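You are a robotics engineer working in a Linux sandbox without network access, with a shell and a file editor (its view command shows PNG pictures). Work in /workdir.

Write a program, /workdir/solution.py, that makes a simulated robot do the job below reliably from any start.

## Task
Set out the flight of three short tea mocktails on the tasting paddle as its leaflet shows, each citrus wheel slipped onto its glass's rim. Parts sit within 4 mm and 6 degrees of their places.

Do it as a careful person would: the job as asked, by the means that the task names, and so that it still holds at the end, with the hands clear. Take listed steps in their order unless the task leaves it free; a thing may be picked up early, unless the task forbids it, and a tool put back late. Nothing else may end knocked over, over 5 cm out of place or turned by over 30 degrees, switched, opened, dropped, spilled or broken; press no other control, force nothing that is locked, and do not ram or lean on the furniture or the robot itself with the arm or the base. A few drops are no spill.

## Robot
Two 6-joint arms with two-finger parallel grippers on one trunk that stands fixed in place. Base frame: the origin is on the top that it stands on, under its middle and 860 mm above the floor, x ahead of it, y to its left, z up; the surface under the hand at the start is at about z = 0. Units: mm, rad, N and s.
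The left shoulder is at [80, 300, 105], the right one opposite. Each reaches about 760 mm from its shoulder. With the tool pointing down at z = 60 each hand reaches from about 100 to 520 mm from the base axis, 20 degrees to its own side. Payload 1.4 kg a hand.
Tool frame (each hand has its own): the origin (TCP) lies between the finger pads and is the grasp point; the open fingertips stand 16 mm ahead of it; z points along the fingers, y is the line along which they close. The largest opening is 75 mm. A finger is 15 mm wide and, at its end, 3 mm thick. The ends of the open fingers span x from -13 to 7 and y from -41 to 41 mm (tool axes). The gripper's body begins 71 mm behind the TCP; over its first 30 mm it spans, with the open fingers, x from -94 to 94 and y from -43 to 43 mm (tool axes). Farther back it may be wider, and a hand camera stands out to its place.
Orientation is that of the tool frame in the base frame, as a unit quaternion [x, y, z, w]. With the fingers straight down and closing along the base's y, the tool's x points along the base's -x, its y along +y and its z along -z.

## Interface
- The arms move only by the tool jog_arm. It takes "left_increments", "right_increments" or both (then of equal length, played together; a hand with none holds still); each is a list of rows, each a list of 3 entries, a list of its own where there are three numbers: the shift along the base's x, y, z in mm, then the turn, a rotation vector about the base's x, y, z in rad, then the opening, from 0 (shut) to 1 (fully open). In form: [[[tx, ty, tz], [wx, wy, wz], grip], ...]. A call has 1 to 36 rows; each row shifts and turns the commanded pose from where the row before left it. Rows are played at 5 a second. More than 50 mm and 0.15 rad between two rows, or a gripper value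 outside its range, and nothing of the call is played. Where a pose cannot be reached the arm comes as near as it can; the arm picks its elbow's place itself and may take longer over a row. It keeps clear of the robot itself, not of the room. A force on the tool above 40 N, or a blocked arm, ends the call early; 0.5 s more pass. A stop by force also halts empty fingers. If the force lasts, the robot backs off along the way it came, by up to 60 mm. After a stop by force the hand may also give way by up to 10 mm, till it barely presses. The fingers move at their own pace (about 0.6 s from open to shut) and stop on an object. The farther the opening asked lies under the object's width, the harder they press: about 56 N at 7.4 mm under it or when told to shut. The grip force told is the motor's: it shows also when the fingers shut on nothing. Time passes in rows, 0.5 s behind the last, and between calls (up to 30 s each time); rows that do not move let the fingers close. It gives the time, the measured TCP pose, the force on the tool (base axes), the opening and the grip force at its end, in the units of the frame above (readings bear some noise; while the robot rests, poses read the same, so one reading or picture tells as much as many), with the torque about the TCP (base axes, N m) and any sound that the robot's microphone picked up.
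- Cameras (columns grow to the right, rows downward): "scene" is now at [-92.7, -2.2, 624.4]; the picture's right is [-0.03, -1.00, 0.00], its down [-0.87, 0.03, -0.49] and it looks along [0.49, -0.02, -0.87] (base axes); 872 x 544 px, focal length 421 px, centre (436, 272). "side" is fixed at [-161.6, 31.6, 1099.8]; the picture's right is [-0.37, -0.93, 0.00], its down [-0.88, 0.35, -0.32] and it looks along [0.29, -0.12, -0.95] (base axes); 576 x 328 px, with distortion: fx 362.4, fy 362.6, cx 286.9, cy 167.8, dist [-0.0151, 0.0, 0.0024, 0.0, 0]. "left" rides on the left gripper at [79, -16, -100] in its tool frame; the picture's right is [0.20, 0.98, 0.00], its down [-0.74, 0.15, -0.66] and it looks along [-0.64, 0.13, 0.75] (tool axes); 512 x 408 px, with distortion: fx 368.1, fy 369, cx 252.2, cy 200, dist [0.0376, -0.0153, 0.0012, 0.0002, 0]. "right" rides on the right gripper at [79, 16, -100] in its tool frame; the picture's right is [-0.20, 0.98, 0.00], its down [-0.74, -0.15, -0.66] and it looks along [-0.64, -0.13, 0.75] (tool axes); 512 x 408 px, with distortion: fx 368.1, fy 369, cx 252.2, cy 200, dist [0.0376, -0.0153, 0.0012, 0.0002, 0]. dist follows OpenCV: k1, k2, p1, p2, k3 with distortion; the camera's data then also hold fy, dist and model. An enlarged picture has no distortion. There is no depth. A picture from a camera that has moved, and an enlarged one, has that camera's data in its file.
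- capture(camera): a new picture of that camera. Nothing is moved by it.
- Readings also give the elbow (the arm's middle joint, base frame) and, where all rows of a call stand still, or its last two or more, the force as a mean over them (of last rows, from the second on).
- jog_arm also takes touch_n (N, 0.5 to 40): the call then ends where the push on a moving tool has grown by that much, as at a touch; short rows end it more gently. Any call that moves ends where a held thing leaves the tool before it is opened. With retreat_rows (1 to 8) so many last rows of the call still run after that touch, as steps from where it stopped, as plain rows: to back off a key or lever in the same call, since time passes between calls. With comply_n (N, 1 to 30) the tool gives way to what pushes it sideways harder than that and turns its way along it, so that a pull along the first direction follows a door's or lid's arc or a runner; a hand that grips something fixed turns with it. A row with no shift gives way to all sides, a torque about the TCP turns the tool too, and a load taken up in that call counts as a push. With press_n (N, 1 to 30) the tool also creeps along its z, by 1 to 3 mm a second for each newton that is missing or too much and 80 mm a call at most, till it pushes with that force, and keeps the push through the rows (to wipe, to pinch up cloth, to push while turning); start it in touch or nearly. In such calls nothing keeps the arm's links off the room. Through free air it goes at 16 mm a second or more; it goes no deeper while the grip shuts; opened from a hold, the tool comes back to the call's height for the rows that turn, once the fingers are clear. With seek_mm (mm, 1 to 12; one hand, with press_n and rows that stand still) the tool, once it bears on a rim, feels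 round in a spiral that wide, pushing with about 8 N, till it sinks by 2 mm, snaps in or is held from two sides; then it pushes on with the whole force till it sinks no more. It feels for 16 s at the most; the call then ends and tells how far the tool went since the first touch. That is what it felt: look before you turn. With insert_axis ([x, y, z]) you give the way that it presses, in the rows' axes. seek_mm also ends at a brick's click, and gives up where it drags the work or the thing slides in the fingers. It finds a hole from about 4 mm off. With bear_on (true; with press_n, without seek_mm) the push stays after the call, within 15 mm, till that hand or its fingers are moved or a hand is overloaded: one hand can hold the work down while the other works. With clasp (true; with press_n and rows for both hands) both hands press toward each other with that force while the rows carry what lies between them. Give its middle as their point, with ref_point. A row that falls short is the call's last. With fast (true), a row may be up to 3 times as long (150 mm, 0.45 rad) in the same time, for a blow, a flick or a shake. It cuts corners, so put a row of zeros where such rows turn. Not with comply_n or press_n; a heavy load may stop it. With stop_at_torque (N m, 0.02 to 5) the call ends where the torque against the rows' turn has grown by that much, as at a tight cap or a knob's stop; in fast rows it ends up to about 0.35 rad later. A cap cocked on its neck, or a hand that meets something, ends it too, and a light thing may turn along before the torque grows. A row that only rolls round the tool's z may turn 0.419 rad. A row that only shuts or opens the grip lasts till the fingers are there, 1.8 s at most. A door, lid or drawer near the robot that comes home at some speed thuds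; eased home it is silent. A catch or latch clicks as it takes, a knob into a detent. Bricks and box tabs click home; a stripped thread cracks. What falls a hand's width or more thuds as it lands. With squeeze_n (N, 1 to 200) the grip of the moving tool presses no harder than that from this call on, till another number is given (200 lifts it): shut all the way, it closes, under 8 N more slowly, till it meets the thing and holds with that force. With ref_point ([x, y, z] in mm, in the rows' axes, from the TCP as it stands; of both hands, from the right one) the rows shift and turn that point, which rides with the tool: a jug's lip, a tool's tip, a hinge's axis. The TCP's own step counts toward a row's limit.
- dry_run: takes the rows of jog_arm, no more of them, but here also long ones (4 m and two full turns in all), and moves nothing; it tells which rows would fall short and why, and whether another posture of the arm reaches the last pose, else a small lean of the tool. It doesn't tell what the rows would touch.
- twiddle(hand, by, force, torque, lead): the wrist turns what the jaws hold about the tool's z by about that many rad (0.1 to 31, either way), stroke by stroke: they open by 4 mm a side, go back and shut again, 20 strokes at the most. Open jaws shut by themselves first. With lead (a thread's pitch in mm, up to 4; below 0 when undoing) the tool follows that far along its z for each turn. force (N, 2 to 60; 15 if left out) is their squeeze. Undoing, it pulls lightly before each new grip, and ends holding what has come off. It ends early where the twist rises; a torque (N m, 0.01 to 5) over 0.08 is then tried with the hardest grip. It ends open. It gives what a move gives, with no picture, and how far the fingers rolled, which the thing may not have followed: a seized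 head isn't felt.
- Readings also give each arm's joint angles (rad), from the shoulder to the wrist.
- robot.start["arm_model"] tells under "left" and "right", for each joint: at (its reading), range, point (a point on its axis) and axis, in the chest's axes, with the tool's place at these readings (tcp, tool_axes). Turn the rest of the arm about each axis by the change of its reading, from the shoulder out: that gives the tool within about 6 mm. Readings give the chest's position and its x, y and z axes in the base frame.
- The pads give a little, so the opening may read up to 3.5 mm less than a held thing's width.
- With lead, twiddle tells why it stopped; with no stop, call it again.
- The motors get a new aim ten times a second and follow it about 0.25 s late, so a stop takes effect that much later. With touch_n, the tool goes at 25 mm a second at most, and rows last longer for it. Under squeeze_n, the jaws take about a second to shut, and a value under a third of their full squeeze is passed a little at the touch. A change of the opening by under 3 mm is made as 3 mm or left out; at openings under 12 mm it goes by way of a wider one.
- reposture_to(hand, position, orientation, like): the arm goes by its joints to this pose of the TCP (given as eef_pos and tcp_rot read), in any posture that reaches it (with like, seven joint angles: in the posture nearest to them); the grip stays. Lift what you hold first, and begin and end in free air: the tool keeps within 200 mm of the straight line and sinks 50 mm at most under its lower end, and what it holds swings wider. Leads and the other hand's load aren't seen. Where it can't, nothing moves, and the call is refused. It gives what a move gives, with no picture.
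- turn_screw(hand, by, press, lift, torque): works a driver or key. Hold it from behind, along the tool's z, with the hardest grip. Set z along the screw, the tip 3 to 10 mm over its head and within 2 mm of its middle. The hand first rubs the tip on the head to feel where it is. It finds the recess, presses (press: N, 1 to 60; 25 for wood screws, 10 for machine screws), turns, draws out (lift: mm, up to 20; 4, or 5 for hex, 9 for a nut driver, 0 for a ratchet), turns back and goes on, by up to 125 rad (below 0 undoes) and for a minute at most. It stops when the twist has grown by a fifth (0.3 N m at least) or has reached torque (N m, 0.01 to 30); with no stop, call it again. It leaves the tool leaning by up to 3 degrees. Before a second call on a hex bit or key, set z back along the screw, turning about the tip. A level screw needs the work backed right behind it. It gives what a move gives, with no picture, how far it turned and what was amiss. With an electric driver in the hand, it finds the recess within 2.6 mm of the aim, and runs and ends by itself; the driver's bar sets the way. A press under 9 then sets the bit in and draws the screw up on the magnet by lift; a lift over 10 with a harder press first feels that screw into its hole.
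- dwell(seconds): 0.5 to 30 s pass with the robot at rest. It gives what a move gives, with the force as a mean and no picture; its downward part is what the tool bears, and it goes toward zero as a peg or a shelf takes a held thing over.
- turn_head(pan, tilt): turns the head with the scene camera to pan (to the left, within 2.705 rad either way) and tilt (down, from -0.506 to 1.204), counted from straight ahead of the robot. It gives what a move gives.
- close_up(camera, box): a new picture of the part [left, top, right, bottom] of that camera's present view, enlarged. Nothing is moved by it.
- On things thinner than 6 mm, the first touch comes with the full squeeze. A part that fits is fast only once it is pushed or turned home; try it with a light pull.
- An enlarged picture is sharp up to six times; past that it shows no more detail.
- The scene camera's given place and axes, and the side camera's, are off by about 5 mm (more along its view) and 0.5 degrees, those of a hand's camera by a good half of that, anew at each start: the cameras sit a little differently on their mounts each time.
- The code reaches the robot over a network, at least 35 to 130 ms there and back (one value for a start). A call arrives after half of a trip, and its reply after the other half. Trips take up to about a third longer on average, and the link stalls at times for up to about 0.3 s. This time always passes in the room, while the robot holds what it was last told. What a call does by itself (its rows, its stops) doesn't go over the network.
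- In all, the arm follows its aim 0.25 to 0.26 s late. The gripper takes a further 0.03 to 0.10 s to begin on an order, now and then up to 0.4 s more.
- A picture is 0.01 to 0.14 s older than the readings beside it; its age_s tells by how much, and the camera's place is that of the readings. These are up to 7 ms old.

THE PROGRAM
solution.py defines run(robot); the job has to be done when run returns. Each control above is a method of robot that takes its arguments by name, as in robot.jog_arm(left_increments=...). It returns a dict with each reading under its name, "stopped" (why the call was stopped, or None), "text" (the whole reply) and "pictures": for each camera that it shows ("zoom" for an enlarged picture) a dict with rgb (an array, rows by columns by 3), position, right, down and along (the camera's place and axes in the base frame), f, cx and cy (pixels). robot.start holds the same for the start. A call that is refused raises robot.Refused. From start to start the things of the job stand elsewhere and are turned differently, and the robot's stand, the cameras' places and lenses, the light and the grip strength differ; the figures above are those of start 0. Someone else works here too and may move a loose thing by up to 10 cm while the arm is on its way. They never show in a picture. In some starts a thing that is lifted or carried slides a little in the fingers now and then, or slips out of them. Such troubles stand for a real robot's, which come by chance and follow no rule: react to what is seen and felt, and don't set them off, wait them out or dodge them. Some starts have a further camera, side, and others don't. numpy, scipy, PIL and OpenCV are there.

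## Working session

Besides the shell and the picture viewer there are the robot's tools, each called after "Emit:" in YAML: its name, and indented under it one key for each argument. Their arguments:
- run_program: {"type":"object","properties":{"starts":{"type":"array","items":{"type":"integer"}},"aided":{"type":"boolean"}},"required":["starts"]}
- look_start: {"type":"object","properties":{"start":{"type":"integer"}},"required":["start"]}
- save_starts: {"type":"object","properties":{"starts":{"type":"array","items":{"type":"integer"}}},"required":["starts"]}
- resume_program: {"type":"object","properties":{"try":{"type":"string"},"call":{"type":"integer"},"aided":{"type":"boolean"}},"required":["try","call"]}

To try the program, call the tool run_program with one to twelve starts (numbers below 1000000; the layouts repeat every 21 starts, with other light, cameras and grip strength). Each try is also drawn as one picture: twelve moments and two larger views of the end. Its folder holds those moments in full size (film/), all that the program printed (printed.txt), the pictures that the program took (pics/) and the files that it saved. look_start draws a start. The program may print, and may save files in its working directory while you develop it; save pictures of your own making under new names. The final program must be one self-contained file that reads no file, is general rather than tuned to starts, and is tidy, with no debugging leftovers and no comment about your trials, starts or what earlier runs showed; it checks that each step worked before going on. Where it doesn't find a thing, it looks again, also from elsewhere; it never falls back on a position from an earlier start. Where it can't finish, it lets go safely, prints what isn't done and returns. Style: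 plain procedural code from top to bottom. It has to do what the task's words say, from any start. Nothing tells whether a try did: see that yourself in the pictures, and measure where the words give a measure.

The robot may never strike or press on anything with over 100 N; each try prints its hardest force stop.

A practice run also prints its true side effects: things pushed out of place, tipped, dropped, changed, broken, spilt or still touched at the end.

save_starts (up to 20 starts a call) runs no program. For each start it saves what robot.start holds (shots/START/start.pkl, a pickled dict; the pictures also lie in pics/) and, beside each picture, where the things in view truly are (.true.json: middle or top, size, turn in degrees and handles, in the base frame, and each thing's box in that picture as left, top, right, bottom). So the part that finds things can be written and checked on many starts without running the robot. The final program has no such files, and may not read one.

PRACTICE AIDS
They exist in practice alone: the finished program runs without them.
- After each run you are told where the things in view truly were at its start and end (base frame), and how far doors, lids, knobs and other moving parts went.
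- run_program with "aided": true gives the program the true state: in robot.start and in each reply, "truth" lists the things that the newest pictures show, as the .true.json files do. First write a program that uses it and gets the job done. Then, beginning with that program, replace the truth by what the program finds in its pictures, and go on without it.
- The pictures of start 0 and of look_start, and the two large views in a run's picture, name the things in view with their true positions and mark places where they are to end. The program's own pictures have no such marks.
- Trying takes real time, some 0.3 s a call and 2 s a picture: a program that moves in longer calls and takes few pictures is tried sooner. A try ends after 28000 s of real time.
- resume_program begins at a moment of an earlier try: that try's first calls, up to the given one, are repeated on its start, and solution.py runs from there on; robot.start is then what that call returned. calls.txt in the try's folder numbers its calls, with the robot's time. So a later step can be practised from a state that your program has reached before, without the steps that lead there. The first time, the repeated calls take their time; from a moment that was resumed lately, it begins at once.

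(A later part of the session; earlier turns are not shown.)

```bash
cd /workdir && cat dev/p7_job.py dev/p8_run.py
```

```text
# ---------------------------------------------------------------- grasps

def tip_grip(x, z, tilt):
    """A grip with the middle of the fingertips at this point of a flat thing."""
    return frame((x, 0, z)) @ hand_turn(0, tilt * DEG) @ frame((0, 0, -15))


def tilted(tilts, leans):
    return [turn @ frame(turn=(0, -tilt * DEG, 0)) @ frame(turn=(lean * DEG, 0, 0))
            for lean in leans for turn in ANY_TURN for tilt in tilts]


ANY_TURN = [frame(turn=heading * DEG * UP) for heading in range(0, 360, 15)]
HALF_TURNS = [np.eye(4), frame(turn=np.pi * UP)]
TILTS = (-15, 0, 10, 20, 27, 34, 41, 48)

# For each kind of part: the tool's poses on it; the turns that leave it the same; the poses, with their
# costs, in which it may be let go at its place; its width and the fingers' openings before the grasp and
# after it; the squeeze; how far it is lifted from its stand and lowered into its place; its axis that counts.
HANDLING = {
    "flask": Record(grips=[frame(44 * UP) @ hand_turn(0, tilt * DEG) for tilt in TILTS],
                    turns=ANY_TURN, settings=[(turn, 0) for turn in ANY_TURN],
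                    width=38, before=58, after=52, squeeze=30, lift=14, entry=10, axis=2),
    "glass": Record(grips=[frame(86 * UP) @ hand_turn(0, tilt * DEG) for tilt in TILTS],
                    turns=ANY_TURN, settings=[(turn, 0) for turn in ANY_TURN],
                    width=58, before=75, after=72, squeeze=20, lift=12, entry=6, axis=2),
    "ball": Record(grips=[hand_turn(0, 0) @ frame((1, 0, -8))], turns=tilted((10, -5, 25, 40, -20, -35), (0, -12, 12)),
                   settings=[(frame(rise * UP) @ turn, 0.5 * rise) for turn in tilted((-10, 5, 15, 22, 30, 40), [0])
                             for rise in (0, 4, 8)],
                   width=30, before=44, after=35, squeeze=12, lift=15, entry=25, axis=None),
    "wheel": Record(grips=[tip_grip(tilt / 12, 8 + abs(tilt) / 12, tilt) for tilt in (-20, -10, 0, 10, 17, 24, 31, 40)],
                    turns=HALF_TURNS,
                    settings=[(frame(-5 * UP, (0, lean * DEG, 0)) @ frame(5 * UP) @ turn, 0.6 * abs(lean))
                              for turn in HALF_TURNS for lean in (0, -5, 5)],
                    width=5, before=26, after=20, squeeze=5, lift=30, entry=17, axis=1),
    "card": Record(grips=[turn @ tip_grip(x, 32, tilt) for turn in HALF_TURNS for x in (-22, -19, -10) for tilt in TILTS[2:7]],
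                   turns=[np.eye(4)],
                   settings=[(frame((0, -0.4, 0), (lean * DEG, 0, 0)) @ turn, 0.6 * (lean - 1) ** 2 + 30 * flipped)
                             for flipped, turn in enumerate(HALF_TURNS) for lean in (1, 2, 3)],
                   width=2, before=20, after=7, squeeze=15, lift=18, entry=10, axis=1),
}
STAND_OFF = 45.0
HOVER = 16.0
WHEEL_DROP = (4.0, 8.0, 12.0)
CLEARING = drum([(55, 2), (55, 30)])


def backed(tool, distance):
    return tool @ frame((0, 0, -distance))


def chain_cost(model, stages, limit):
    """The summed cost of some poses, each with its opening and load; given up once it passes limit."""
    postures, total = [], 0.0
    for tool, _, _ in stages:
        postures.append(joints_for(model, tool))
        if joint_room(postures[-1]) < 0.025:
            return np.inf
    for joints, (_, width, load) in zip(postures, stages):
        total += pose_cost(model, joints, width, load)
        if total >= limit:
            return np.inf
    return total


def best_taking(model, thing, source, grip):
    """The cheapest turn of a grip about a thing at source."""
    how, best = HANDLING[thing.kind], Record(cost=np.inf)
    for turn in how.turns:
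        tool = source @ turn @ grip
        stages = [(tool, how.before, ()), (backed(tool, STAND_OFF / 2), how.before, ()),
                  (backed(tool, STAND_OFF), how.before, ()), (frame(how.lift * UP) @ tool, how.width, ())]
        cost = chain_cost(model, stages, best.cost)
        if cost < best.cost:
            best = Record(cost=cost, hand=model.hand, turn=turn, grip=grip)
    return best


def best_setting(model, thing, target, grip):
    """The cheapest way to let go of a thing at target, with the tool at grip on it."""
    how, best = HANDLING[thing.kind], Record(cost=np.inf)
    load = [(inv(grip), body) for body in thing.shape.solids]
    for setting, extra in how.settings:
        tool = target @ setting @ grip
        stages = [(tool, how.after, ()), (backed(tool, 15), how.after, ()), (backed(tool, 30), how.after, ()),
                  (target @ frame((how.entry + HOVER) * UP) @ setting @ grip, how.width, load)]
        cost = extra + chain_cost(model, stages, best.cost - extra)
        if cost < best.cost:
            best = Record(cost=cost, setting=setting)
    return best


def best_carry(world, thing, source, target):
    """The hand and the grip that suit both the taking at source and the letting go at target."""
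    best = Record(cost=np.inf)
    for hand in SIDE:
        model = surroundings(world, hand, thing)
        for grip in HANDLING[thing.kind].grips:
            taking = best_taking(model, thing, source, grip)
            if taking.cost < best.cost:
                taking.cost += best_setting(model, thing, target, grip).cost
                best = taking if taking.cost < best.cost else best
    return best


def place_of(world, kind, column):
    """What a part goes on, the part's pose on that, and how far over this pose it is let go."""
    if kind == "ball":
        return Record(on=world.done["glass", column], pose=frame(27 * UP), drop=51.0)
    if kind == "wheel":
        return Record(on=world.done["glass", column], pose=frame((27, 0, 86.4), (0, 13 * DEG, 0)), drop=WHEEL_DROP[column])
    hollow = {"flask": FLASK_WELL, "glass": GLASS_WELL, "card": SLOT}[kind]
    return Record(on="paddle", pose=frame((COLUMNS[column], hollow.y, hollow.floor)), drop=0.0)


def target_of(world, place):
    return pose_of(world, place.on) @ place.pose @ frame(place.drop * UP)


def stopover(world, thing, place):
    """A free place, on the table or on a stand, by way of which a thing can get where no single carry reaches."""
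    if thing.shape.stand:
        poses = [world.things[name].home.pose for (kind, _), name in world.done.items() if kind == thing.kind]
    else:
        room, spots = surroundings(world, "left", thing).room, world.random.uniform((120, -250), (400, 250), (40, 2))
        poses = [frame((x, y, thing.shape.height)) for x, y in spots if gaps([(frame((x, y, 0)), CLEARING)], room).min() > 0]
    for pose in poses:
        if best_carry(world, thing, pose, target_of(world, place)).cost < np.inf:
            plan = best_carry(world, thing, pose_of(world, thing.name), pose)
            if plan.cost < np.inf:
                return Record(on=None, pose=pose, drop=0.0), plan
    raise Trouble(f"no way is found to bring the {thing.name} to its place")


# ---------------------------------------------------------------- taking and setting down

SLIP = spread((1.2, 0.3, 1.2), (0.6, 2.5, 0.8))
FINGERTIP = (0, 0, 15)


def differ(pose, other, shift, turn):
    """Whether two poses are more than so many mm or degrees apart."""
    change = inv(pose) @ other
    return norm(change[:3, 3]) > shift or norm(turn_of(change)) > turn * DEG


def shift_hand(world, hand, way, distance, **options):
    glide(world, hand, frame(distance * way) @ pose_of(world, hand), FINGERTIP, way, 5.0, **options)


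def still_held(world, thing):
    """Whether a thing is in the fingers: by their opening, or by sight where it is too thin for that."""
    hand, width = thing.parent, HANDLING[thing.kind].width
    jog(world, hand, [], 4)
    loosen(world, thing.name, SLIP, grip_on(world, thing))
    seen = look(world, [hand], [thing], 15)[0]
    if width > 4:
        return world.arms[hand].width > 0.4 * width
    seen = seen or look(world, ["scene"], [thing], 30)[0]
    return seen and (thing.shape.solids[0].planes @ np.r_[carried(grip_on(world, thing), FINGERTIP), 1]).max() < 3


def check_neighbours(world, hand, thing):
    """Makes sure that a thing, and all that stands near it on the table, is still where it was."""
    middle = pose_of(world, thing.name)[:3, 3]
    near = [other for other in known_things(world) if other.parent is None and other is not thing
            and norm(pose_of(world, other.name)[:3, 3] - middle) < 170 + other.shape.solids[0].radius
            and all(norm(pose_of(world, other.name)[:3, 3] - place) > 12 for place in other.refuted)]
    for other, seen in zip(near + [thing], look(world, [hand, "scene"], near + [thing], 140)):
        if seen is False:
            raise lose(world, other, "is not where it was")


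def take(world, thing, plan):
    how, hand, source = HANDLING[thing.kind], plan.hand, pose_of(world, thing.name)

    def grasp(distance):
        return backed(pose_of(world, thing.name) @ plan.turn @ plan.grip, distance)

    def check_unmoved():
        if differ(source, pose_of(world, thing.name), 8, 8):
            raise Trouble(f"the {thing.name} has been shifted")

    park(world, OTHER[hand])
    open_to(world, hand, how.before)
    model = arm_model(world, hand)
    travel(world, hand, raised(model, joints_for(model, grasp(STAND_OFF)), 145, 15))
    loosen(world, thing.name, spread((3, 3, 0), (0, 0, 2)))
    check_neighbours(world, hand, thing)
    check_unmoved()
    travel(world, hand, joints_for(arm_model(world, hand), grasp(STAND_OFF)))
    for distance, tolerance in ((20, 1.2), (0, None)):
        if look(world, [hand], [thing], 30)[0] is False:
            world.shunned.append((hand, world.arms[hand].joints))
            raise lose(world, thing, "is not where it was")
        check_unmoved()
        if glide(world, hand, grasp(distance), FINGERTIP, grasp(0)[:3, 2], 5.0, tolerance, turning=distance > 0)[0] > 4:
            world.shunned.append((hand, world.arms[hand].joints))
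            raise Trouble(f"the fingers were held up on their way to the {thing.name}")
    shut(world, hand, how.squeeze)
    if not -4 < world.arms[hand].width - how.width < 3:
        open_to(world, hand, how.before)
        raise lose(world, thing, "was not gripped")
    if thing.parent is None:
        thing.home = Record(on=None, pose=pose_of(world, thing.name), drop=0.0)
    world.fixtures += [(pose_of(world, thing.name), body) for body in thing.stand]
    thing.stand = []
    put(world, thing, hand, inv(plan.grip), spread(0.1, 0.1))
    shift_hand(world, hand, UP, how.lift)
    if not still_held(world, thing):
        shift_hand(world, hand, -UP, how.lift, give=4.5)
        open_to(world, hand, how.before)
        raise lose(world, thing, "did not come up with the fingers")


def marks_of(world, place):
    return [world.things[name] for name in dict.fromkeys(("paddle", place.on)) if name and place.on]


def set_down(world, thing, place):
    """Lines a held thing up over a place by sight, lowers it and lets it go."""
    how, hand, marks, planned = HANDLING[thing.kind], thing.parent, marks_of(world, place), grip_on(world, thing)
    plan = best_setting(surroundings(world, hand), thing, target_of(world, place), planned)
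    if plan.cost == np.inf:
        if place.on:
            set_down(world, thing, thing.home)
        raise Trouble(f"the {thing.name} could not be set down as it was held")

    def above(rise):
        return target_of(world, place) @ frame(rise * UP) @ plan.setting @ grip_on(world, thing)

    def offset():
        return (inv(target_of(world, place)) @ pose_of(world, thing.name))[:3, 3] - plan.setting[:3, 3]

    def lower(rise, **options):
        glide(world, hand, above(rise), inv(grip_on(world, thing))[:3, 3], -target_of(world, place)[:3, 2], 2.0, **options)

    park(world, OTHER[hand])
    travel(world, hand, joints_for(arm_model(world, hand), above(how.entry + HOVER)))
    loosen(world, thing.name, SLIP, grip_on(world, thing))
    for attempt in range(6):
        verdicts = look(world, [hand, "scene"], marks + [thing], 70)
        if marks and verdicts[0] is False:
            raise lose(world, marks[0], "is not where it was")
        if differ(planned, grip_on(world, thing), 7, 8) or verdicts[-1] is False and not still_held(world, thing):
            raise Trouble(f"the {thing.name} has slid in the fingers")
        askew = differ(above(offset()[2]), pose_of(world, hand), np.inf, 2)
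        if attempt and norm(offset()[:2]) < 0.8 + 0.1 * attempt:
            break
        lower(how.entry + 5, tolerance=0.6, turning=askew or not attempt)
    lower(0, give=4.5)
    if not place.drop:
        loosen(world, thing.name, SLIP, grip_on(world, thing))
        look(world, [hand, "scene"], marks + [thing], 70)
        if offset()[2] > 3 and place.on:
            raise Trouble(f"the {thing.name} did not go in")
    open_to(world, hand, how.after)
    put(world, thing, place.on, place.pose @ frame(turn=turn_of(plan.setting)), spread(1.5, 3))
    thing.lost = place.on is None
    shift_hand(world, hand, -pose_of(world, hand)[:3, 2], 30)


def sits_right(world, thing, place, cameras):
    """Whether a thing that was let go sits on its place; where it isn't seen there, the table is searched for it."""
    things, axis = marks_of(world, place) + [thing], HANDLING[thing.kind].axis
    if not look(world, cameras, things, 70)[-1]:
        for hand in SIDE:
            park(world, hand)
        if not look(world, ["scene"], things, 40)[-1]:
            thing.parent, thing.lost = None, True
            survey(world)
            if thing.lost:
                print(f"The {thing.name} cannot be made out on its place, nor anywhere else.")
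                put(world, thing, place.on, place.pose, spread(1.5, 3))
    off = inv(pose_of(world, place.on) @ place.pose) @ pose_of(world, thing.name)
    if axis is None:
        return norm(off[:3, 3]) < 15
    return norm(off[:3, 3]) < 3.8 and abs(off[axis, axis]) > np.cos(5.7 * DEG)


def withdraw(world, hand):
    """Gets a hand out of touch after a trouble: upward with what it still holds, else back along its fingers."""
    for thing in held_by(world, hand):
        if not still_held(world, thing):
            print(f"The {thing.name} has slipped out of the fingers.")
            thing.parent, thing.lost = None, True
    if pose_of(world, hand)[2, 3] < 140:
        shift_hand(world, hand, UP if held_by(world, hand) else -pose_of(world, hand)[:3, 2], 30)


# ---------------------------------------------------------------- the job

# The leaflet's steps; the colours run from the paddle's far end to its handle.
STEPS = [("flask", ("red", "yellow", "green")), ("glass", (None,) * 3), ("ball", ("white",) * 3),
         ("wheel", ("orange", "lemon", "lime")), ("card", ("red", "yellow", "green"))]


def viewpoint(world, hand, target, swing):
    """Joint readings for a look at a target from above, with the arm swung about this far aside from it."""
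    model, foot = surroundings(world, hand), FEET[hand][:3, 3]
    for attempt in range(400):
        aside, reach, height, tilt = (swing, 300, 165, 10 * DEG) + world.random.normal(0, (0.2, 40, 20, 0.15)) * attempt / 100
        out = np.arctan2(*(target - foot)[1::-1]) - SIDE[hand] * aside
        place = foot + (reach * np.cos(out), reach * np.sin(out), max(height, 145))
        joints = joints_for(model, frame(place) @ hand_turn(np.arctan2(*(target - place)[1::-1]), tilt))
        if joint_room(joints) > 0.04 and arm_gaps(model, joints, FULL_OPENING).min() > 28:
            return joints
    raise Trouble(f"no room for the {hand} hand to look from")


def calibrate(world, hand):
    """Learns an arm's errors by looking at the paddle from several sides."""
    paddle, seen = world.things["paddle"], 0
    park(world, OTHER[hand])
    for swing in (0, 0.3, -0.75):
        travel(world, hand, viewpoint(world, hand, pose_of(world, "paddle")[:3, 3], swing))
        picture = take_picture(world, hand)
        observe_fingers(world, picture)
        if observe(world, take_picture(world, "scene", extent(world, paddle, 20)), paddle) is False:
            raise lose(world, paddle, "is not where it was")
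        seen += bool(observe(world, picture, paddle))
    if seen < 2:
        raise Trouble(f"the {hand} hand's camera did not make out the paddle")
    world.arms[hand].known = True


def get_bearings(world):
    """Looks for whatever is newly lost, and gets to know the arms once the paddle is found."""
    newly_lost = any(not thing.sought for thing in lost_things(world))
    unseen = survey(world) if newly_lost else None
    for hand in SIDE:
        if not (world.arms[hand].known or world.things["paddle"].lost):
            calibrate(world, hand)
    if newly_lost:
        search(world, unseen)


def next_carry(world, kind, colours):
    """The part to go on with, its column, the place to bring it to, and how to take it."""
    waiting = [thing for thing in known_things(world) if thing.kind == kind and thing.name not in world.done.values()]
    choices = {thing.column: [thing] for thing in waiting if thing.parent is not None}
    choices = choices or {column: [thing for thing in waiting if thing.colour == colours[column]]
                          for column in range(3) if (kind, column) not in world.done}
    if world.things["paddle"].lost or not any(choices.values()):
        for thing in lost_things(world):
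            thing.sought = False
        raise Trouble("not found: " + ", ".join(thing.name for thing in lost_things(world)))
    middle = np.mean([pose_of(world, thing.name)[:3, 3] for thing in waiting], 0)
    places = {column: place_of(world, kind, column) for column in choices if choices[column]}
    for column in sorted(places, key=lambda column: -norm(target_of(world, places[column])[:3, 3] - middle)):
        if choices[column][0].parent in SIDE:
            return choices[column][0], column, places[column], None
        plans = [best_carry(world, thing, pose_of(world, thing.name), target_of(world, places[column])) for thing in choices[column]]
        best = np.argmin([plan.cost for plan in plans])
        if plans[best].cost < np.inf:
            return choices[column][best], column, places[column], plans[best]
    column = world.random.choice(list(places))
    thing = choices[column][world.random.integers(len(choices[column]))]
    return thing, column, *stopover(world, thing, places[column])


def set_out(world, kind, colours):
    """One step of the leaflet: brings the three parts of a kind to their places, trying again after any trouble."""
    for _ in range(16):
        if all((kind, column) in world.done for column in range(3)):
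            return
        try:
            get_bearings(world)
            thing, thing.column, place, plan = next_carry(world, kind, colours)
            if plan:
                take(world, thing, plan)
            hand = thing.parent
            set_down(world, thing, place)
            if place.on and sits_right(world, thing, place, [hand, "scene"]):
                world.done[kind, thing.column] = thing.name
                if kind in ("flask", "glass"):
                    put(world, thing, place.on, place.pose, spread((0.4, 0.4, 0.1), 0.1))
            elif place.on:
                print(f"The {thing.name} does not sit right; setting it again.")
        except Trouble as trouble:
            print(f"Trying again: {trouble}.")
            for hand in SIDE:
                with suppress(Trouble):
                    withdraw(world, hand)
    if not all((kind, column) in world.done for column in range(3)):
        raise Trouble(f"too many tries for the {kind} step")


def inspect(world):
    """Looks at every part once more with the hands clear, and strikes off those that no longer sit right."""
    for hand in SIDE:
        park(world, hand)
    places = {key: place_of(world, *key) for key in world.done}
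    for key, place in places.items():
        if not sits_right(world, world.things[world.done[key]], place, ["scene"]):
            del world.done[key]


def clear_hands(world):
    """Puts back what is still held, else lowers it till it stands, and parks the arms."""
    for hand in SIDE:
        for thing in held_by(world, hand):
            with suppress(Trouble):
                set_down(world, thing, thing.home)
        for thing in held_by(world, hand):
            with suppress(Trouble):
                shift_hand(world, hand, -UP, 200, give=5.0)
            with suppress(Trouble):
                thing.parent, thing.lost = None, True
                open_to(world, hand, HANDLING[thing.kind].before)
                withdraw(world, hand)
        with suppress(Trouble):
            park(world, hand)


def run(robot):
    world = new_world(robot)
    try:
        for _ in range(2):
            if len(world.done) < 3 * len(STEPS):
                for kind, colours in STEPS:
                    set_out(world, kind, colours)
                inspect(world)
    except Trouble as trouble:
        print(f"Giving up: {trouble}.")
    clear_hands(world)
    missing = [f"{kind} {column + 1}" for kind, _ in STEPS for column in range(3) if (kind, column) not in world.done]
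    print("Not done, counted from the paddle's far end: " + ", ".join(missing) if missing else "The flight is set out.")
```

```bash
cd /workdir && cat dev/dbg.py dev/logw.py dev/rep.py dev/ed.py dev/mock.py dev/d3.py tmp/t3.py
```

```text
# ---- dev hooks
np.set_printoptions(suppress=True,linewidth=220,precision=1)
_MID={'paddle':(30,0,9),'flask':(0,0,48.5),'glass':(0,0,45),'card':(0,0,20)};TIME_LIMIT=2600
_FITS=[];_last=[None];_O={n:globals()[n] for n in 'fit_outline observe glide travel shut take_picture take set_down sits_right find open_to jog survey calibrate'.split()}
def _truth(world,thing,T):
    c=carried(pose_of(world,thing.name),_MID.get(thing.kind,(0,0,0)))
    T=[t for t in T or [] if t['name'].split()[-1]==thing.kind and (thing.kind not in('flask','wheel','card') or t['name'].startswith(thing.colour))]
    if not T: return ''
    t=min(T,key=lambda t:norm(c-t['centre']));return 'err %s tilt %s/%.1f'%(c-t['centre'],t['tilt'],lean_of(pose_of(world,thing.name))/DEG)
def fit_outline(*a):
    _last[0]=_O['fit_outline'](*a);return _last[0]
def take_picture(*a):
    p=_O['take_picture'](*a);p.call=len(_LG.L)-1;p.truth=_LG.L[-1][2].get('truth');return p
def observe(world,picture,thing):
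    r0=inv(camera_pose(world,picture.camera))@pose_of(world,thing.name);ok=_O['observe'](world,picture,thing);f=_last[0]
    if f is not None:
        _FITS.append((picture.call,thing.name,ok,project(picture,carried(r0@nudge(f.change),f.edge[:,:3])).astype('f4')))
        print('   ',picture.camera[0],thing.name,{True:'',False:'NO',None:'NO?'}[ok],'%.2f/%d'%(f.support,f.count),f.change/spread(1,1),_truth(world,thing,picture.truth))
    return ok
def glide(world,*a,**k):
    n=len(_LG.L);r=_O['glide'](world,*a,**k);print('  glide %.1f %.1f in %d'%(*r,len(_LG.L)-n));return r
def travel(world,hand,goal):
    _O['travel'](world,hand,goal);print('  travel',hand,pose_of(world,hand)[:3,3],'miss',pose_of(world,hand)[:3,3]-tool_at(arm_model(world,hand),goal)[:3,3])
def shut(world,hand,squeeze):
    _O['shut'](world,hand,squeeze);print('  shut',world.arms[hand].width,_LG.L[-1][2][hand+'_grasp_force'])
def open_to(world,hand,width):
    for t in held_by(world,hand):
        if getattr(t,'aim',None): print('  release',t.name,six_of(inv(target_of(world,t.aim))@pose_of(world,t.name))[:3],'grip',carried(grip_on(world,t),FINGERTIP))
    _O['open_to'](world,hand,width)
def take(world,thing,plan):
    print('==',thing.name,thing.column,plan.hand,round(plan.cost,1),'tilt',round(np.arccos(-(plan.turn @ plan.grip)[2, 2]) / DEG),'t',_LG.L[-1][2].get('t'));_O['take'](world,thing,plan)
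def set_down(world,thing,place):
    thing.aim=place;_O['set_down'](world,thing,place)
def sits_right(world,thing,place,cameras):
    r=_O['sits_right'](world,thing,place,cameras);off=inv(pose_of(world,place.on)@place.pose)@pose_of(world,thing.name)
    if off[0,0]<0: off=off@HALF_TURNS[1]
    print('  sits',thing.name,r,six_of(off)/spread(1,1));return r
def find(world,pictures,thing):
    _O['find'](world,pictures,thing);print('  find',thing.name,'LOST' if thing.lost else pose_of(world,thing.name)[:2,3])
def survey(world):
    print('  survey',[t.name for t in lost_things(world)][:4]);return _O['survey'](world)
def jog(world,*a,**k):
    _O['jog'](world,*a,**k);r=_LG.L[-1][2]
    if r.get('t',0)>TIME_LIMIT: raise RuntimeError('dev time limit')
    for key in r:
        if 'sound' in key or 'heard' in key: print('  SOUND',key,r[key])
# event log for offline replay of the estimator
_EV=[];_DEPTH=[0]
def _event(name,pack):
    f=globals()[name]
    def g(world,*a,**k):
        if not _DEPTH[0]: _EV.append((name,len(_LG.L)-1,pack(world,*a,**k)))
        _DEPTH[0]+=1
        try: return f(world,*a,**k)
        finally: _DEPTH[0]-=1
    globals()[name]=g
_gone=lambda w:[t.name for t in lost_things(w)]
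_event('note_readings',lambda w,r:None)
_event('put',lambda w,t,par,pose,dev:(t.name,t.kind,bool(t.stand),par,pose.copy(),np.array(dev)))
_event('loosen',lambda w,n,dev,about=np.eye(4):(n,np.array(dev),about.copy()))
_event('update',lambda w,*a:a)
_event('observe',lambda w,p,t:(p.camera,p.call,t.name,w.cameras['scene'].mount,_gone(w)))
_event('verdict',lambda w,ps,t:([(p.camera,p.call) for p in ps],None,t.name,w.cameras['scene'].mount,_gone(w)))
_event('observe_fingers',lambda w,p:(p.camera,p.call))

import pickle as _pk, sys as _sys, traceback as _tb
class _Log:
    def __init__(s,robot):
        s.r=robot; s.start=robot.start; s.Refused=robot.Refused; s.L=[('start',{},s.strip(robot.start))]
    def strip(s,r):
        d=dict(r); d['pictures']={k:{a:b for a,b in v.items() if a!='rgb'} for k,v in r.get('pictures',{}).items()}; return d
    def __getattr__(s,n):
        def f(**k):
            try: r=getattr(s.r,n)(**k)
            except s.Refused as e:
                s.L.append((n,k,{'refused':str(e)})); raise
            s.L.append((n,k,s.strip(r))); return r
        return f
_run=run
def run(robot):
    lg=_Log(robot); globals()['_LG']=lg; so=_sys.stdout; fo=open('log.txt','w')
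    class W:
        nl=True
        def write(s,t):
            if s.nl and t.strip(): fo.write('[%d] '%(len(lg.L)-1))
            fo.write(t); fo.flush(); s.nl=t.endswith('\n')
        def flush(s): pass
    _sys.stdout=W()
    try: _run(lg)
    except Exception:
        t=_tb.format_exc(); print(t); so.write(t[-600:])
    finally:
        _sys.stdout=so; fo.close(); _pk.dump(lg.L,open('log.pkl','wb')); _pk.dump(globals().get('_FITS'),open('fits.pkl','wb')); _pk.dump(globals().get('_EV'),open('events.pkl','wb'))
"replay(run) : generator over the estimator events of a run, with the present program parts"
exec(open('/workdir/dev/off.py').read())
MID={'paddle':(30,0,9),'flask':(0,0,48.5),'glass':(0,0,45),'card':(0,0,20)}
_fo=fit_outline;_last=[]
def fit_outline(*a):
    _last.append(_fo(*a));return _last[-1]
def replay(run,upto=1e9,before=None,only=None):
    "yields one record for each observe or verdict event"
    run=glob.glob('/workdir/runs/%s'%run)[0];C=calls(run);E=pickle.load(open(run+'/events.pkl','rb'));w=new_world(Replayer(C[0][2]));cache={};w.C=C
    def picture(camera,call):
        if call not in cache:
            for k in list(cache)[:-3]: del cache[k]
            sh=dict(C[call][2]['pictures']['zoom']);sh['rgb']=cv2.imread(C[call][3])[:,:,::-1].copy();cache[call]=prepared(camera,sh);cache[call].call=call
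        return cache[call]
    for name,call,a in E:
        if call>upto: return
        if name=='note_readings':
            if call: note_readings(w,C[call][2])
        elif name=='loosen': loosen(w,*a)
        elif name=='update': update(w,*a)
        elif name=='put':
            n,kd,stand,par,pose,dev=a;th=w.things[n];th.stand=th.shape.stand*stand;put(w,th,par,pose,dev)
        elif name=='observe_fingers': observe_fingers(w,picture(*a))
        else:
            pics=[picture(*p) for p in a[0]] if name=='verdict' else [picture(a[0],a[1])]
            w.cameras['scene'].mount=a[3];th=w.things[a[2]]
            for t in w.things.values(): t.lost=t.name in a[4]
            if only and not only(th,call): continue
            if before: before(w,pics,th)
            _last.clear();ok=verdict(w,pics,th) if name=='verdict' else observe(w,pics[0],th);P=pose_of(w,th.name);c=carried(P,MID.get(th.kind,(0,0,0)))
            TT=C[pics[-1].call][2].get('truth') or []
            T=[t for t in TT if kind_of(t['name'])==th.kind];t=min(T,key=lambda t:norm(c-t['centre'])) if T else None
            pad=[t for t in TT if 'paddle' in t['name']]
            gauge=carried(pose_of(w,'paddle'),MID['paddle'])-pad[0]['centre'] if pad and not w.things['paddle'].lost else 0
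            yield Record(w=w,call=call,pics=pics,thing=th,ok=ok,fits=list(_last),pose=P,truth=t,err=c-t['centre']-gauge if t else None,event=name)
def rectified(pic,rel,half=36,low=-22,high=112,s=4):
    "picture on the plane through the thing's axis, facing the eye"
    eye=inv(rel)[:3,3];u=unit(np.cross(UP,eye));U,Z=np.meshgrid(np.arange(-half,half,1/s)+.5/s,np.arange(high,low,-1/s)-.5/s)
    M=lambda p:project(pic,carried(rel,p))
    im=cv2.remap(pic.rgb,(M(U[...,None]*u+Z[...,None]*UP)-.5).astype('f4'),None,cv2.INTER_CUBIC)
    n=unit(eye*(1,1,0))
    def to(p):
        q=eye+(p-eye)*((eye@n)/((eye-p)@n))[:,None];return np.c_[(q@u+half)*s,(high-q[:,2])*s]
    return im,to
def facing(pic,rel,mid=(0,0,45),hw=36,hh=62,s=4):
    "picture on the plane across the line of sight"
    eye=inv(rel)[:3,3];mid=np.array(mid,float);n=unit(eye-mid);u=unit(np.cross(UP,n));v=np.cross(n,u)
    U,V=np.meshgrid(np.arange(-hw,hw,1/s)+.5/s,np.arange(hh,-hh,-1/s)-.5/s)
    im=cv2.remap(pic.rgb,(project(pic,carried(rel,mid+U[...,None]*u+V[...,None]*v))-.5).astype('f4'),None,cv2.INTER_CUBIC)
    def to(p):
        q=eye+(p-eye)*(((eye-mid)@n)/((eye-p)@n))[:,None]-mid;return np.c_[(q@u+hw)*s,(hh-q@v)*s]
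    return im,to
def dots(im,px,col=(0,255,0),r=12):
    for u in px-.5: cv2.circle(im,(int(u[0]*16),int(u[1]*16)),r,col,-1,16,4)
    return im
import glob
def sub(a,b,count=1):
    hits=[f for f in glob.glob('/workdir/dev/p[0-9]_*.py') if a in open(f).read()]
    assert len(hits)==1,(hits,a);s=open(hits[0]).read();assert count==0 or s.count(a)==count,(s.count(a),a);open(hits[0],'w').write(s.replace(a,b))
def between(a,b,new):
    "replace from a up to (not including) b; b=None: to the end of the file"
    hits=[f for f in glob.glob('/workdir/dev/p[0-9]_*.py') if a in open(f).read()]
    assert len(hits)==1,(hits,a);s=open(hits[0]).read();i=s.index(a);j=len(s) if b is None else s.index(b,i+1);open(hits[0],'w').write(s[:i]+new+s[j:])
"mock.py [-m] starts...: kinematic dry run of the whole job (no vision), to test the planner. -m: things displaced by up to 10 cm"
exec(open('/workdir/dev/off.py').read())
import traceback
class Mock(Replayer):
    def __init__(s,start):
        s.start=s.scene=start;s.q={h:read_joints(h,start) for h in SIDE};s.cmd={h:forward(FEET[h],s.q[h]) for h in SIDE};s.w={h:75. for h in SIDE};s.rows=0;s.calls=0;s.hold=0
    def reply(s):
        r={'stopped':None}
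        for h in SIDE:
            a,b,c,d,e,f=s.q[h];sg=SIDE[h]
            r[h+'_joint angles']=[-sg*a,b,0,c,d,np.pi/2-sg*e,-sg*f];r[h+'_eef_pos']=s.cmd[h][:3,3].copy();r[h+'_width']=s.w[h];r[h+'_grasp_force']=10
        return r
    def jog_arm(s,**k):
        s.calls+=1
        for h in SIDE:
            for t,w,g in k.get(h+'_increments',[]):
                assert norm(t)<50 and norm(w)<.15
                s.cmd[h]=frame(s.cmd[h][:3,3]+t,w)@frame(turn=turn_of(s.cmd[h]));s.q[h]=inverse(FEET[h],s.cmd[h]);s.w[h]=75*g if g else s.hold-1;s.rows+=1
                if joint_room(s.q[h])<-0.003: out.append('LIMIT%.2f'%joint_room(s.q[h]))
        return s.reply()
def find(w,pics,th):
    th.stand=th.shape.stand
    if hasattr(th,'pose'): put(w,th,None,th.pose,spread(.1,.1));return
    t=match_truth(w,shot_truth(S)).get(th.name)
    if t is None:
        if th.kind=='ball': put(w,th,None,frame((100,430,15)),spread(.1,.1))
        return
    P=truth_pose(t)
    if MOVE and th.kind in('flask','glass','ball'):
        T=shot_truth(S);others=[b for o in known_things(w) for b in thing_bodies(w,[o])]+[(truth_pose(u),b) for u in T if u is not t and u['centre']!=t['centre'] and kind_of(u['name']) in SHAPES for b in SHAPES[kind_of(u['name'])].solids+SHAPES[kind_of(u['name'])].stand]+FIXTURES[1:]+[(f,PLATE_ROOM) for f in FEET.values()]
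        if RNG.random()<.4:
          for _ in range(30):
            a=RNG.uniform(0,7);Q=frame(RNG.uniform(50,100)*np.array([np.cos(a),np.sin(a),0]))@P
            if gaps([(Q,b) for b in th.shape.solids],packed(others)).min()>15 and Q[0,3]>30: P=Q;break
    put(w,th,None,P,spread(.1,.1))
def take_picture(*a): return None
def observe(*a,**k): return True
def observe_fingers(*a): return True
def search(w,u):
    for t in lost_things(w): t.sought=True
_take=take;_travel=travel;_nw=new_world;_bs=best_setting;_sd=set_down;out=[]
def new_world(r):
    global W;W=_nw(r);return W
def take(w,t,plan):
    w.robot.hold=HANDLING[t.kind].width;out.append('%s%d%s%d/%.0f'%(t.kind[0],t.column,plan.hand[0].upper(),round(np.arccos(-(plan.turn @ plan.grip)[2, 2]) / DEG),plan.cost));return _take(w,t,plan)
def set_down(w,t,p):
    _sd(w,t,p)
    if p.on is None: out.append('RELAY')
    elif t.kind=='card': out[-1]+='l%.0f'%(lean_of(t.pose)/DEG)+'F'*int(t.pose[0,0]<0)
def travel(w,h,g):
    global LAST;LAST=(h,g);t=time.time();r=_travel(w,h,g)
    if time.time()-t>4: out.append('(%.0fs)'%(time.time()-t))
    return r
_print=print
def print(*a):
    if 'is set out' not in a[0]: out.append('{%s}'%a[0])
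if __name__=='__main__':
  MOVE='-m' in sys.argv
  for S in [int(a) for a in sys.argv[1:] if a[0]!='-']:
    RNG=np.random.default_rng(S);S%=21
    out.clear();t0=time.time();R=Mock(pickle.load(open(f'/workdir/shots/{S}/start.pkl','rb')))
    try: run(R)
    except Exception as e:
        out.append('!! '+traceback.format_exc()[-700:])
    _print(S,' '.join(out)[:900],'%.0fs'%(time.time()-t0),R.calls,flush=True)
"d3.py starts: offline detector test on the survey pictures of run 019"
exec(open('/workdir/dev/off.py').read())
CAND=[]
exec(open('/workdir/dev/p6_find.py').read().replace("found.append((score, pose, picture))","found.append((score, pose, picture));CAND.append(found[-1])").replace("> shape.least_score:","> shape.least_score-.15:"))
def survey_data(s,run='019'):
    run=glob.glob('/workdir/runs/%s_start%d'%(run,s))[0];C=calls(run);cap=[r for n,a,r,f in C if n=='capture'][0];cap['pictures']['scene']['rgb']=np.zeros((544,872,3),'u1')
    w=new_world(Replayer(C[0][2],cap));pics=[]
    for n,a,r,f in C[1:]:
        if n=='jog_arm': note_readings(w,r)
        if n=='close_up':
            sh=dict(r['pictures']['zoom']);sh['rgb']=cv2.imread(f)[:,:,::-1].copy();pics.append(prepared('scene',sh))
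    return w,pics,shot_truth(s)
if __name__=='__main__':
 for s in map(int,sys.argv[1:]):
    w,pics,T=survey_data(s);t0=time.time();out=[]
    for th in lost_things(w):
        kind=th.kind;CAND.clear();find(w,pics[:3],th)
        tt=[t for t in T if kind_of(t['name'])==kind and (kind not in('flask','wheel','card') or t['name'].startswith(th.colour))]
        if kind=='tray':
            out.append('tray %s'%(np.array(sorted([c[0] for c in CAND])[::-1][:3])));continue
        D=lambda P:min(norm(P[:2,3]-true_pose(t)[:2,3]) for t in tt)
        fs=max([c[0] for c in CAND if D(c[1])>25]+[0])
        if th.lost: out.append('%s LOST/%.2f'%(kind[0],fs));continue
        P=pose_of(w,th.name);ts=max(c[0] for c in CAND if norm(c[1][:2,3]-th.pose[:2,3])<1)
        out.append('%s%.0f:%.0f/%.0f'%(kind[0],D(P),100*ts,100*fs))
    print(s,' '.join(out),'%.0fs'%(time.time()-t0),flush=True)
exec(open('/workdir/dev/rep.py').read())
run,a,b,name=sys.argv[1],int(sys.argv[2]),int(sys.argv[3]),sys.argv[4]
for r in replay(run,b):
    if r.call>=a and name in r.thing.name: print(r.call,r.thing.name,r.thing.parent,r.ok,[(p.camera[0]) for p in r.pics],['%.2f/%d'%(f.support,f.count) for f in r.fits if f],r.err.round(1),r.truth['tilt'],round(lean_of(r.pose)/DEG,1))
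```

```bash
cd /workdir && cat dev/seg.py dev/ends.py dev/ov.py dev/troubles.py; ls runs | tail -30; ls runs/022_start1 | head; df -h /workdir | tail -1
```

```text
"seg.py run from to [filter]: log lines between two calls; by default only lines about the part in work"
import sys,glob,re
d=glob.glob('/workdir/runs/%s'%sys.argv[1])[0];a,b=int(sys.argv[2]),int(sys.argv[3]);flt=sys.argv[4] if len(sys.argv)>4 else None
call=0;cur=''
for l in open(d+'/log.txt'):
    m=re.match(r'\[(\d+)\]',l)
    if m: call=int(m[1])
    m=re.search(r'== (\w+ \w+)',l)
    if m: cur=m[1]
    if a<=call<=b:
        if l.startswith('    ') and not (re.search(flt,l) if flt else ' '+cur+' ' in l): continue
        print(re.sub(r'\s+',' ',l.strip()).replace('[ ','[').replace(' ]',']').replace('-0. ','0 ').replace('0. ','0 ')[:150])
"ends.py run [kinds]: true poses in the paddle frame right after each release, and at the end"
import sys,glob,pickle,re,numpy as np
np.set_printoptions(suppress=True,precision=1,linewidth=200)
kinds=sys.argv[2:] or ['wheel','card']
def frame_of(T):
    p=[t for t in T if 'paddle' in t['name']][0];a=np.radians(p['yaw']);R=np.array([[np.cos(a),-np.sin(a),0],[np.sin(a),np.cos(a),0],[0,0,1]])
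    return lambda t:((np.array(t['centre'])-p['centre'])@R+(30,0,9)),p['yaw']
for d in sorted(glob.glob('/workdir/runs/%s*'%sys.argv[1]),key=lambda d:int(d.split('start')[1])):
    L=pickle.load(open(d+'/log.pkl','rb'));print('#',d[-12:]);plan='';rel=''
    End=[r['truth'] for n,k,r in L if len(r.get('truth',[]))>12][-1]
    for l in open(d+'/log.txt'):
        l=re.sub(r'\s+',' ',l).replace('[ ','[').replace(' ]',']')
        m=re.search(r'== \w+ \w+ (\d) (\w)\w+ (\S+) tilt (\d+)',l)
        if m: plan='%s%s%2s'%(m[1],m[2],m[4]);col=int(m[1])
        m=re.search(r'\[(\d+)\] release \w+ \w+ (\[.*?\])',l)
        if m: rel=m[2];rc=int(m[1])
        m=re.search(r'\[(\d+)\] sits (\w+) (\w+) (\w+) (.*)',l)
        if m and m[3] in kinds and rel:
            T=L[int(m[1])][2]['truth'];f,yaw=frame_of(End);get=lambda T:[t for t in T if t['name'].startswith(m[2]) and t['name'].endswith(m[3])][0]
            t=get(T);e=get(End);pre=get(L[rc][2]['truth']);x0=100*col-100
            s='%s %s %-5s rel %-18s pre %2d | %s tilt %2d yaw %3d | end %2d | est %s'%(m[3],plan,m[4],rel,pre['tilt'],f(t)-(x0,0,0),t['tilt'],(t['yaw']-yaw+90)%180-90,e['tilt'],m[5])
            if m[3]=='wheel':
                g=lambda T,k:min([u for u in T if u['name'].endswith(k)],key=lambda u:np.linalg.norm(f(u)-(x0,-17.7,40)))
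                tilts=[g(r['truth'],'glass')['tilt'] for n,k,r in L[rc-16:rc+10] if n=='jog_arm']
                s+=' ball %s gtilt %d'%((f(g(End,'ball'))-f(g(End,'glass')))[:2].round(),max(tilts))
            print(s);rel=''
"ov.py run cols width call... : overlays of the fits on the pictures of those calls -> tmp/a.png"
import sys,pickle,glob,cv2,numpy as np,os
run=glob.glob('/workdir/runs/%s*'%sys.argv[1])[0];cols=int(sys.argv[2]);W=int(sys.argv[3])
F=pickle.load(open(run+'/fits.pkl','rb'));L=pickle.load(open(run+'/log.pkl','rb'))
fs=[f for f in sorted(glob.glob(run+'/pics/*.png'),key=lambda f:int(os.path.basename(f).split('_')[0])) if '/000_' not in f]
idx=[i for i,l in enumerate(L) if i and l[2].get('pictures')];M=dict(zip(idx,fs));ims=[]
for a in sys.argv[4:]:
    c=min(k for k in M if k>=int(a.rstrip('n')));im=cv2.imread(M[c]);s=W/im.shape[1];im=cv2.resize(im,None,fx=s,fy=s,interpolation=cv2.INTER_CUBIC if s>1 else cv2.INTER_AREA)
    for call,name,ok,px in F:
        if call==c and not a.endswith('n'):
            for u in px*s-.5: cv2.circle(im,(int(u[0]*16),int(u[1]*16)),12,(0,255,0) if ok else (255,0,255),-1,16,4)
    cv2.putText(im,str(c),(4,16),0,.6,(255,255,255),2);ims.append(im)
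h=max(i.shape[0] for i in ims);ims=[cv2.copyMakeBorder(i,0,h-i.shape[0],0,max(0,W-i.shape[1]),0)[:,:W] for i in ims]
while len(ims)%cols: ims.append(ims[0]*0)
cv2.imwrite('/workdir/tmp/a.png',np.vstack([np.hstack(ims[i:i+cols]) for i in range(0,len(ims),cols)]))
"troubles.py run: true slides in the fingers and true moves of resting things"
import sys,glob,pickle,numpy as np
from scipy.spatial.transform import Rotation as R
np.set_printoptions(suppress=True,precision=1,linewidth=200)
for d in sorted(glob.glob('/workdir/runs/%s*'%sys.argv[1]),key=lambda d:int(d.split('start')[1])):
    L=pickle.load(open(d+'/log.pkl','rb'));print('#',d[-12:])
    prev=None;held={};carries=0
    for i,(n,k,r) in enumerate(L):
        if n!='jog_arm' or 'truth' not in r: continue
        T=r['truth']
        tools={h:(np.array(r[h+'_eef_pos']),R.from_quat(r[h+'_tcp_rot'])) for h in('left','right')}
        for h in tools:
            if r[h+'_grasp_force']>2 and r[h+'_width']>.5:
                t=min(T,key=lambda t:np.linalg.norm(t['centre']-tools[h][0]));rel=tools[h][1].inv().apply(t['centre']-tools[h][0])
                if np.linalg.norm(rel)>70: continue
                if h not in held: carries+=1
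                elif held[h][1]==t['name'] and np.linalg.norm(rel-held[h][0])>(3.2 if len(k.get(h+'_increments',[]))<3 else 5): print('  slide',i,t['name'],rel-held[h][0],'rows',len(k.get(h+'_increments',[])),'z',t['centre'][2],'tilt',held[h][2],t['tilt'])
                held[h]=(rel,t['name'],t['tilt'])
            else: held.pop(h,None)
        if prev:
            for t in T:
                c=np.array(t['centre']);same=[p for p in prev if p['name']==t['name']]
                if same and sum(p['name']==t['name'] for p in T)==len(same) and min(np.linalg.norm(c-p['centre']) for p in same)>3 and min(np.linalg.norm(c-tools[h][0]) for h in tools)>70:
                    p=min(same,key=lambda p:np.linalg.norm(c-p['centre']));print('  MOVED',i,t['name'],p['centre'],c)
        if r.get('stopped'): print('  stop',i,r['stopped'][:70])
        prev=T
    print('  carries',carries)
018_start0
019_start0
019_start1
019_start10
019_start11
019_start2
019_start3
019_start4
019_start5
019_start6
019_start7
019_start8
019_start9
020_start0
020_start7
020_start9
021_start7
021_start9
022_start0
022_start1
022_start10
022_start11
022_start2
022_start3
022_start4
022_start5
022_start6
022_start7
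022_start8
022_start9
calls.txt
events.pkl
film
film.png
fits.pkl
log.pkl
log.txt
pics
printed.txt
solution.py
/dev/vda        252G  3.5G   78G   5% /
```

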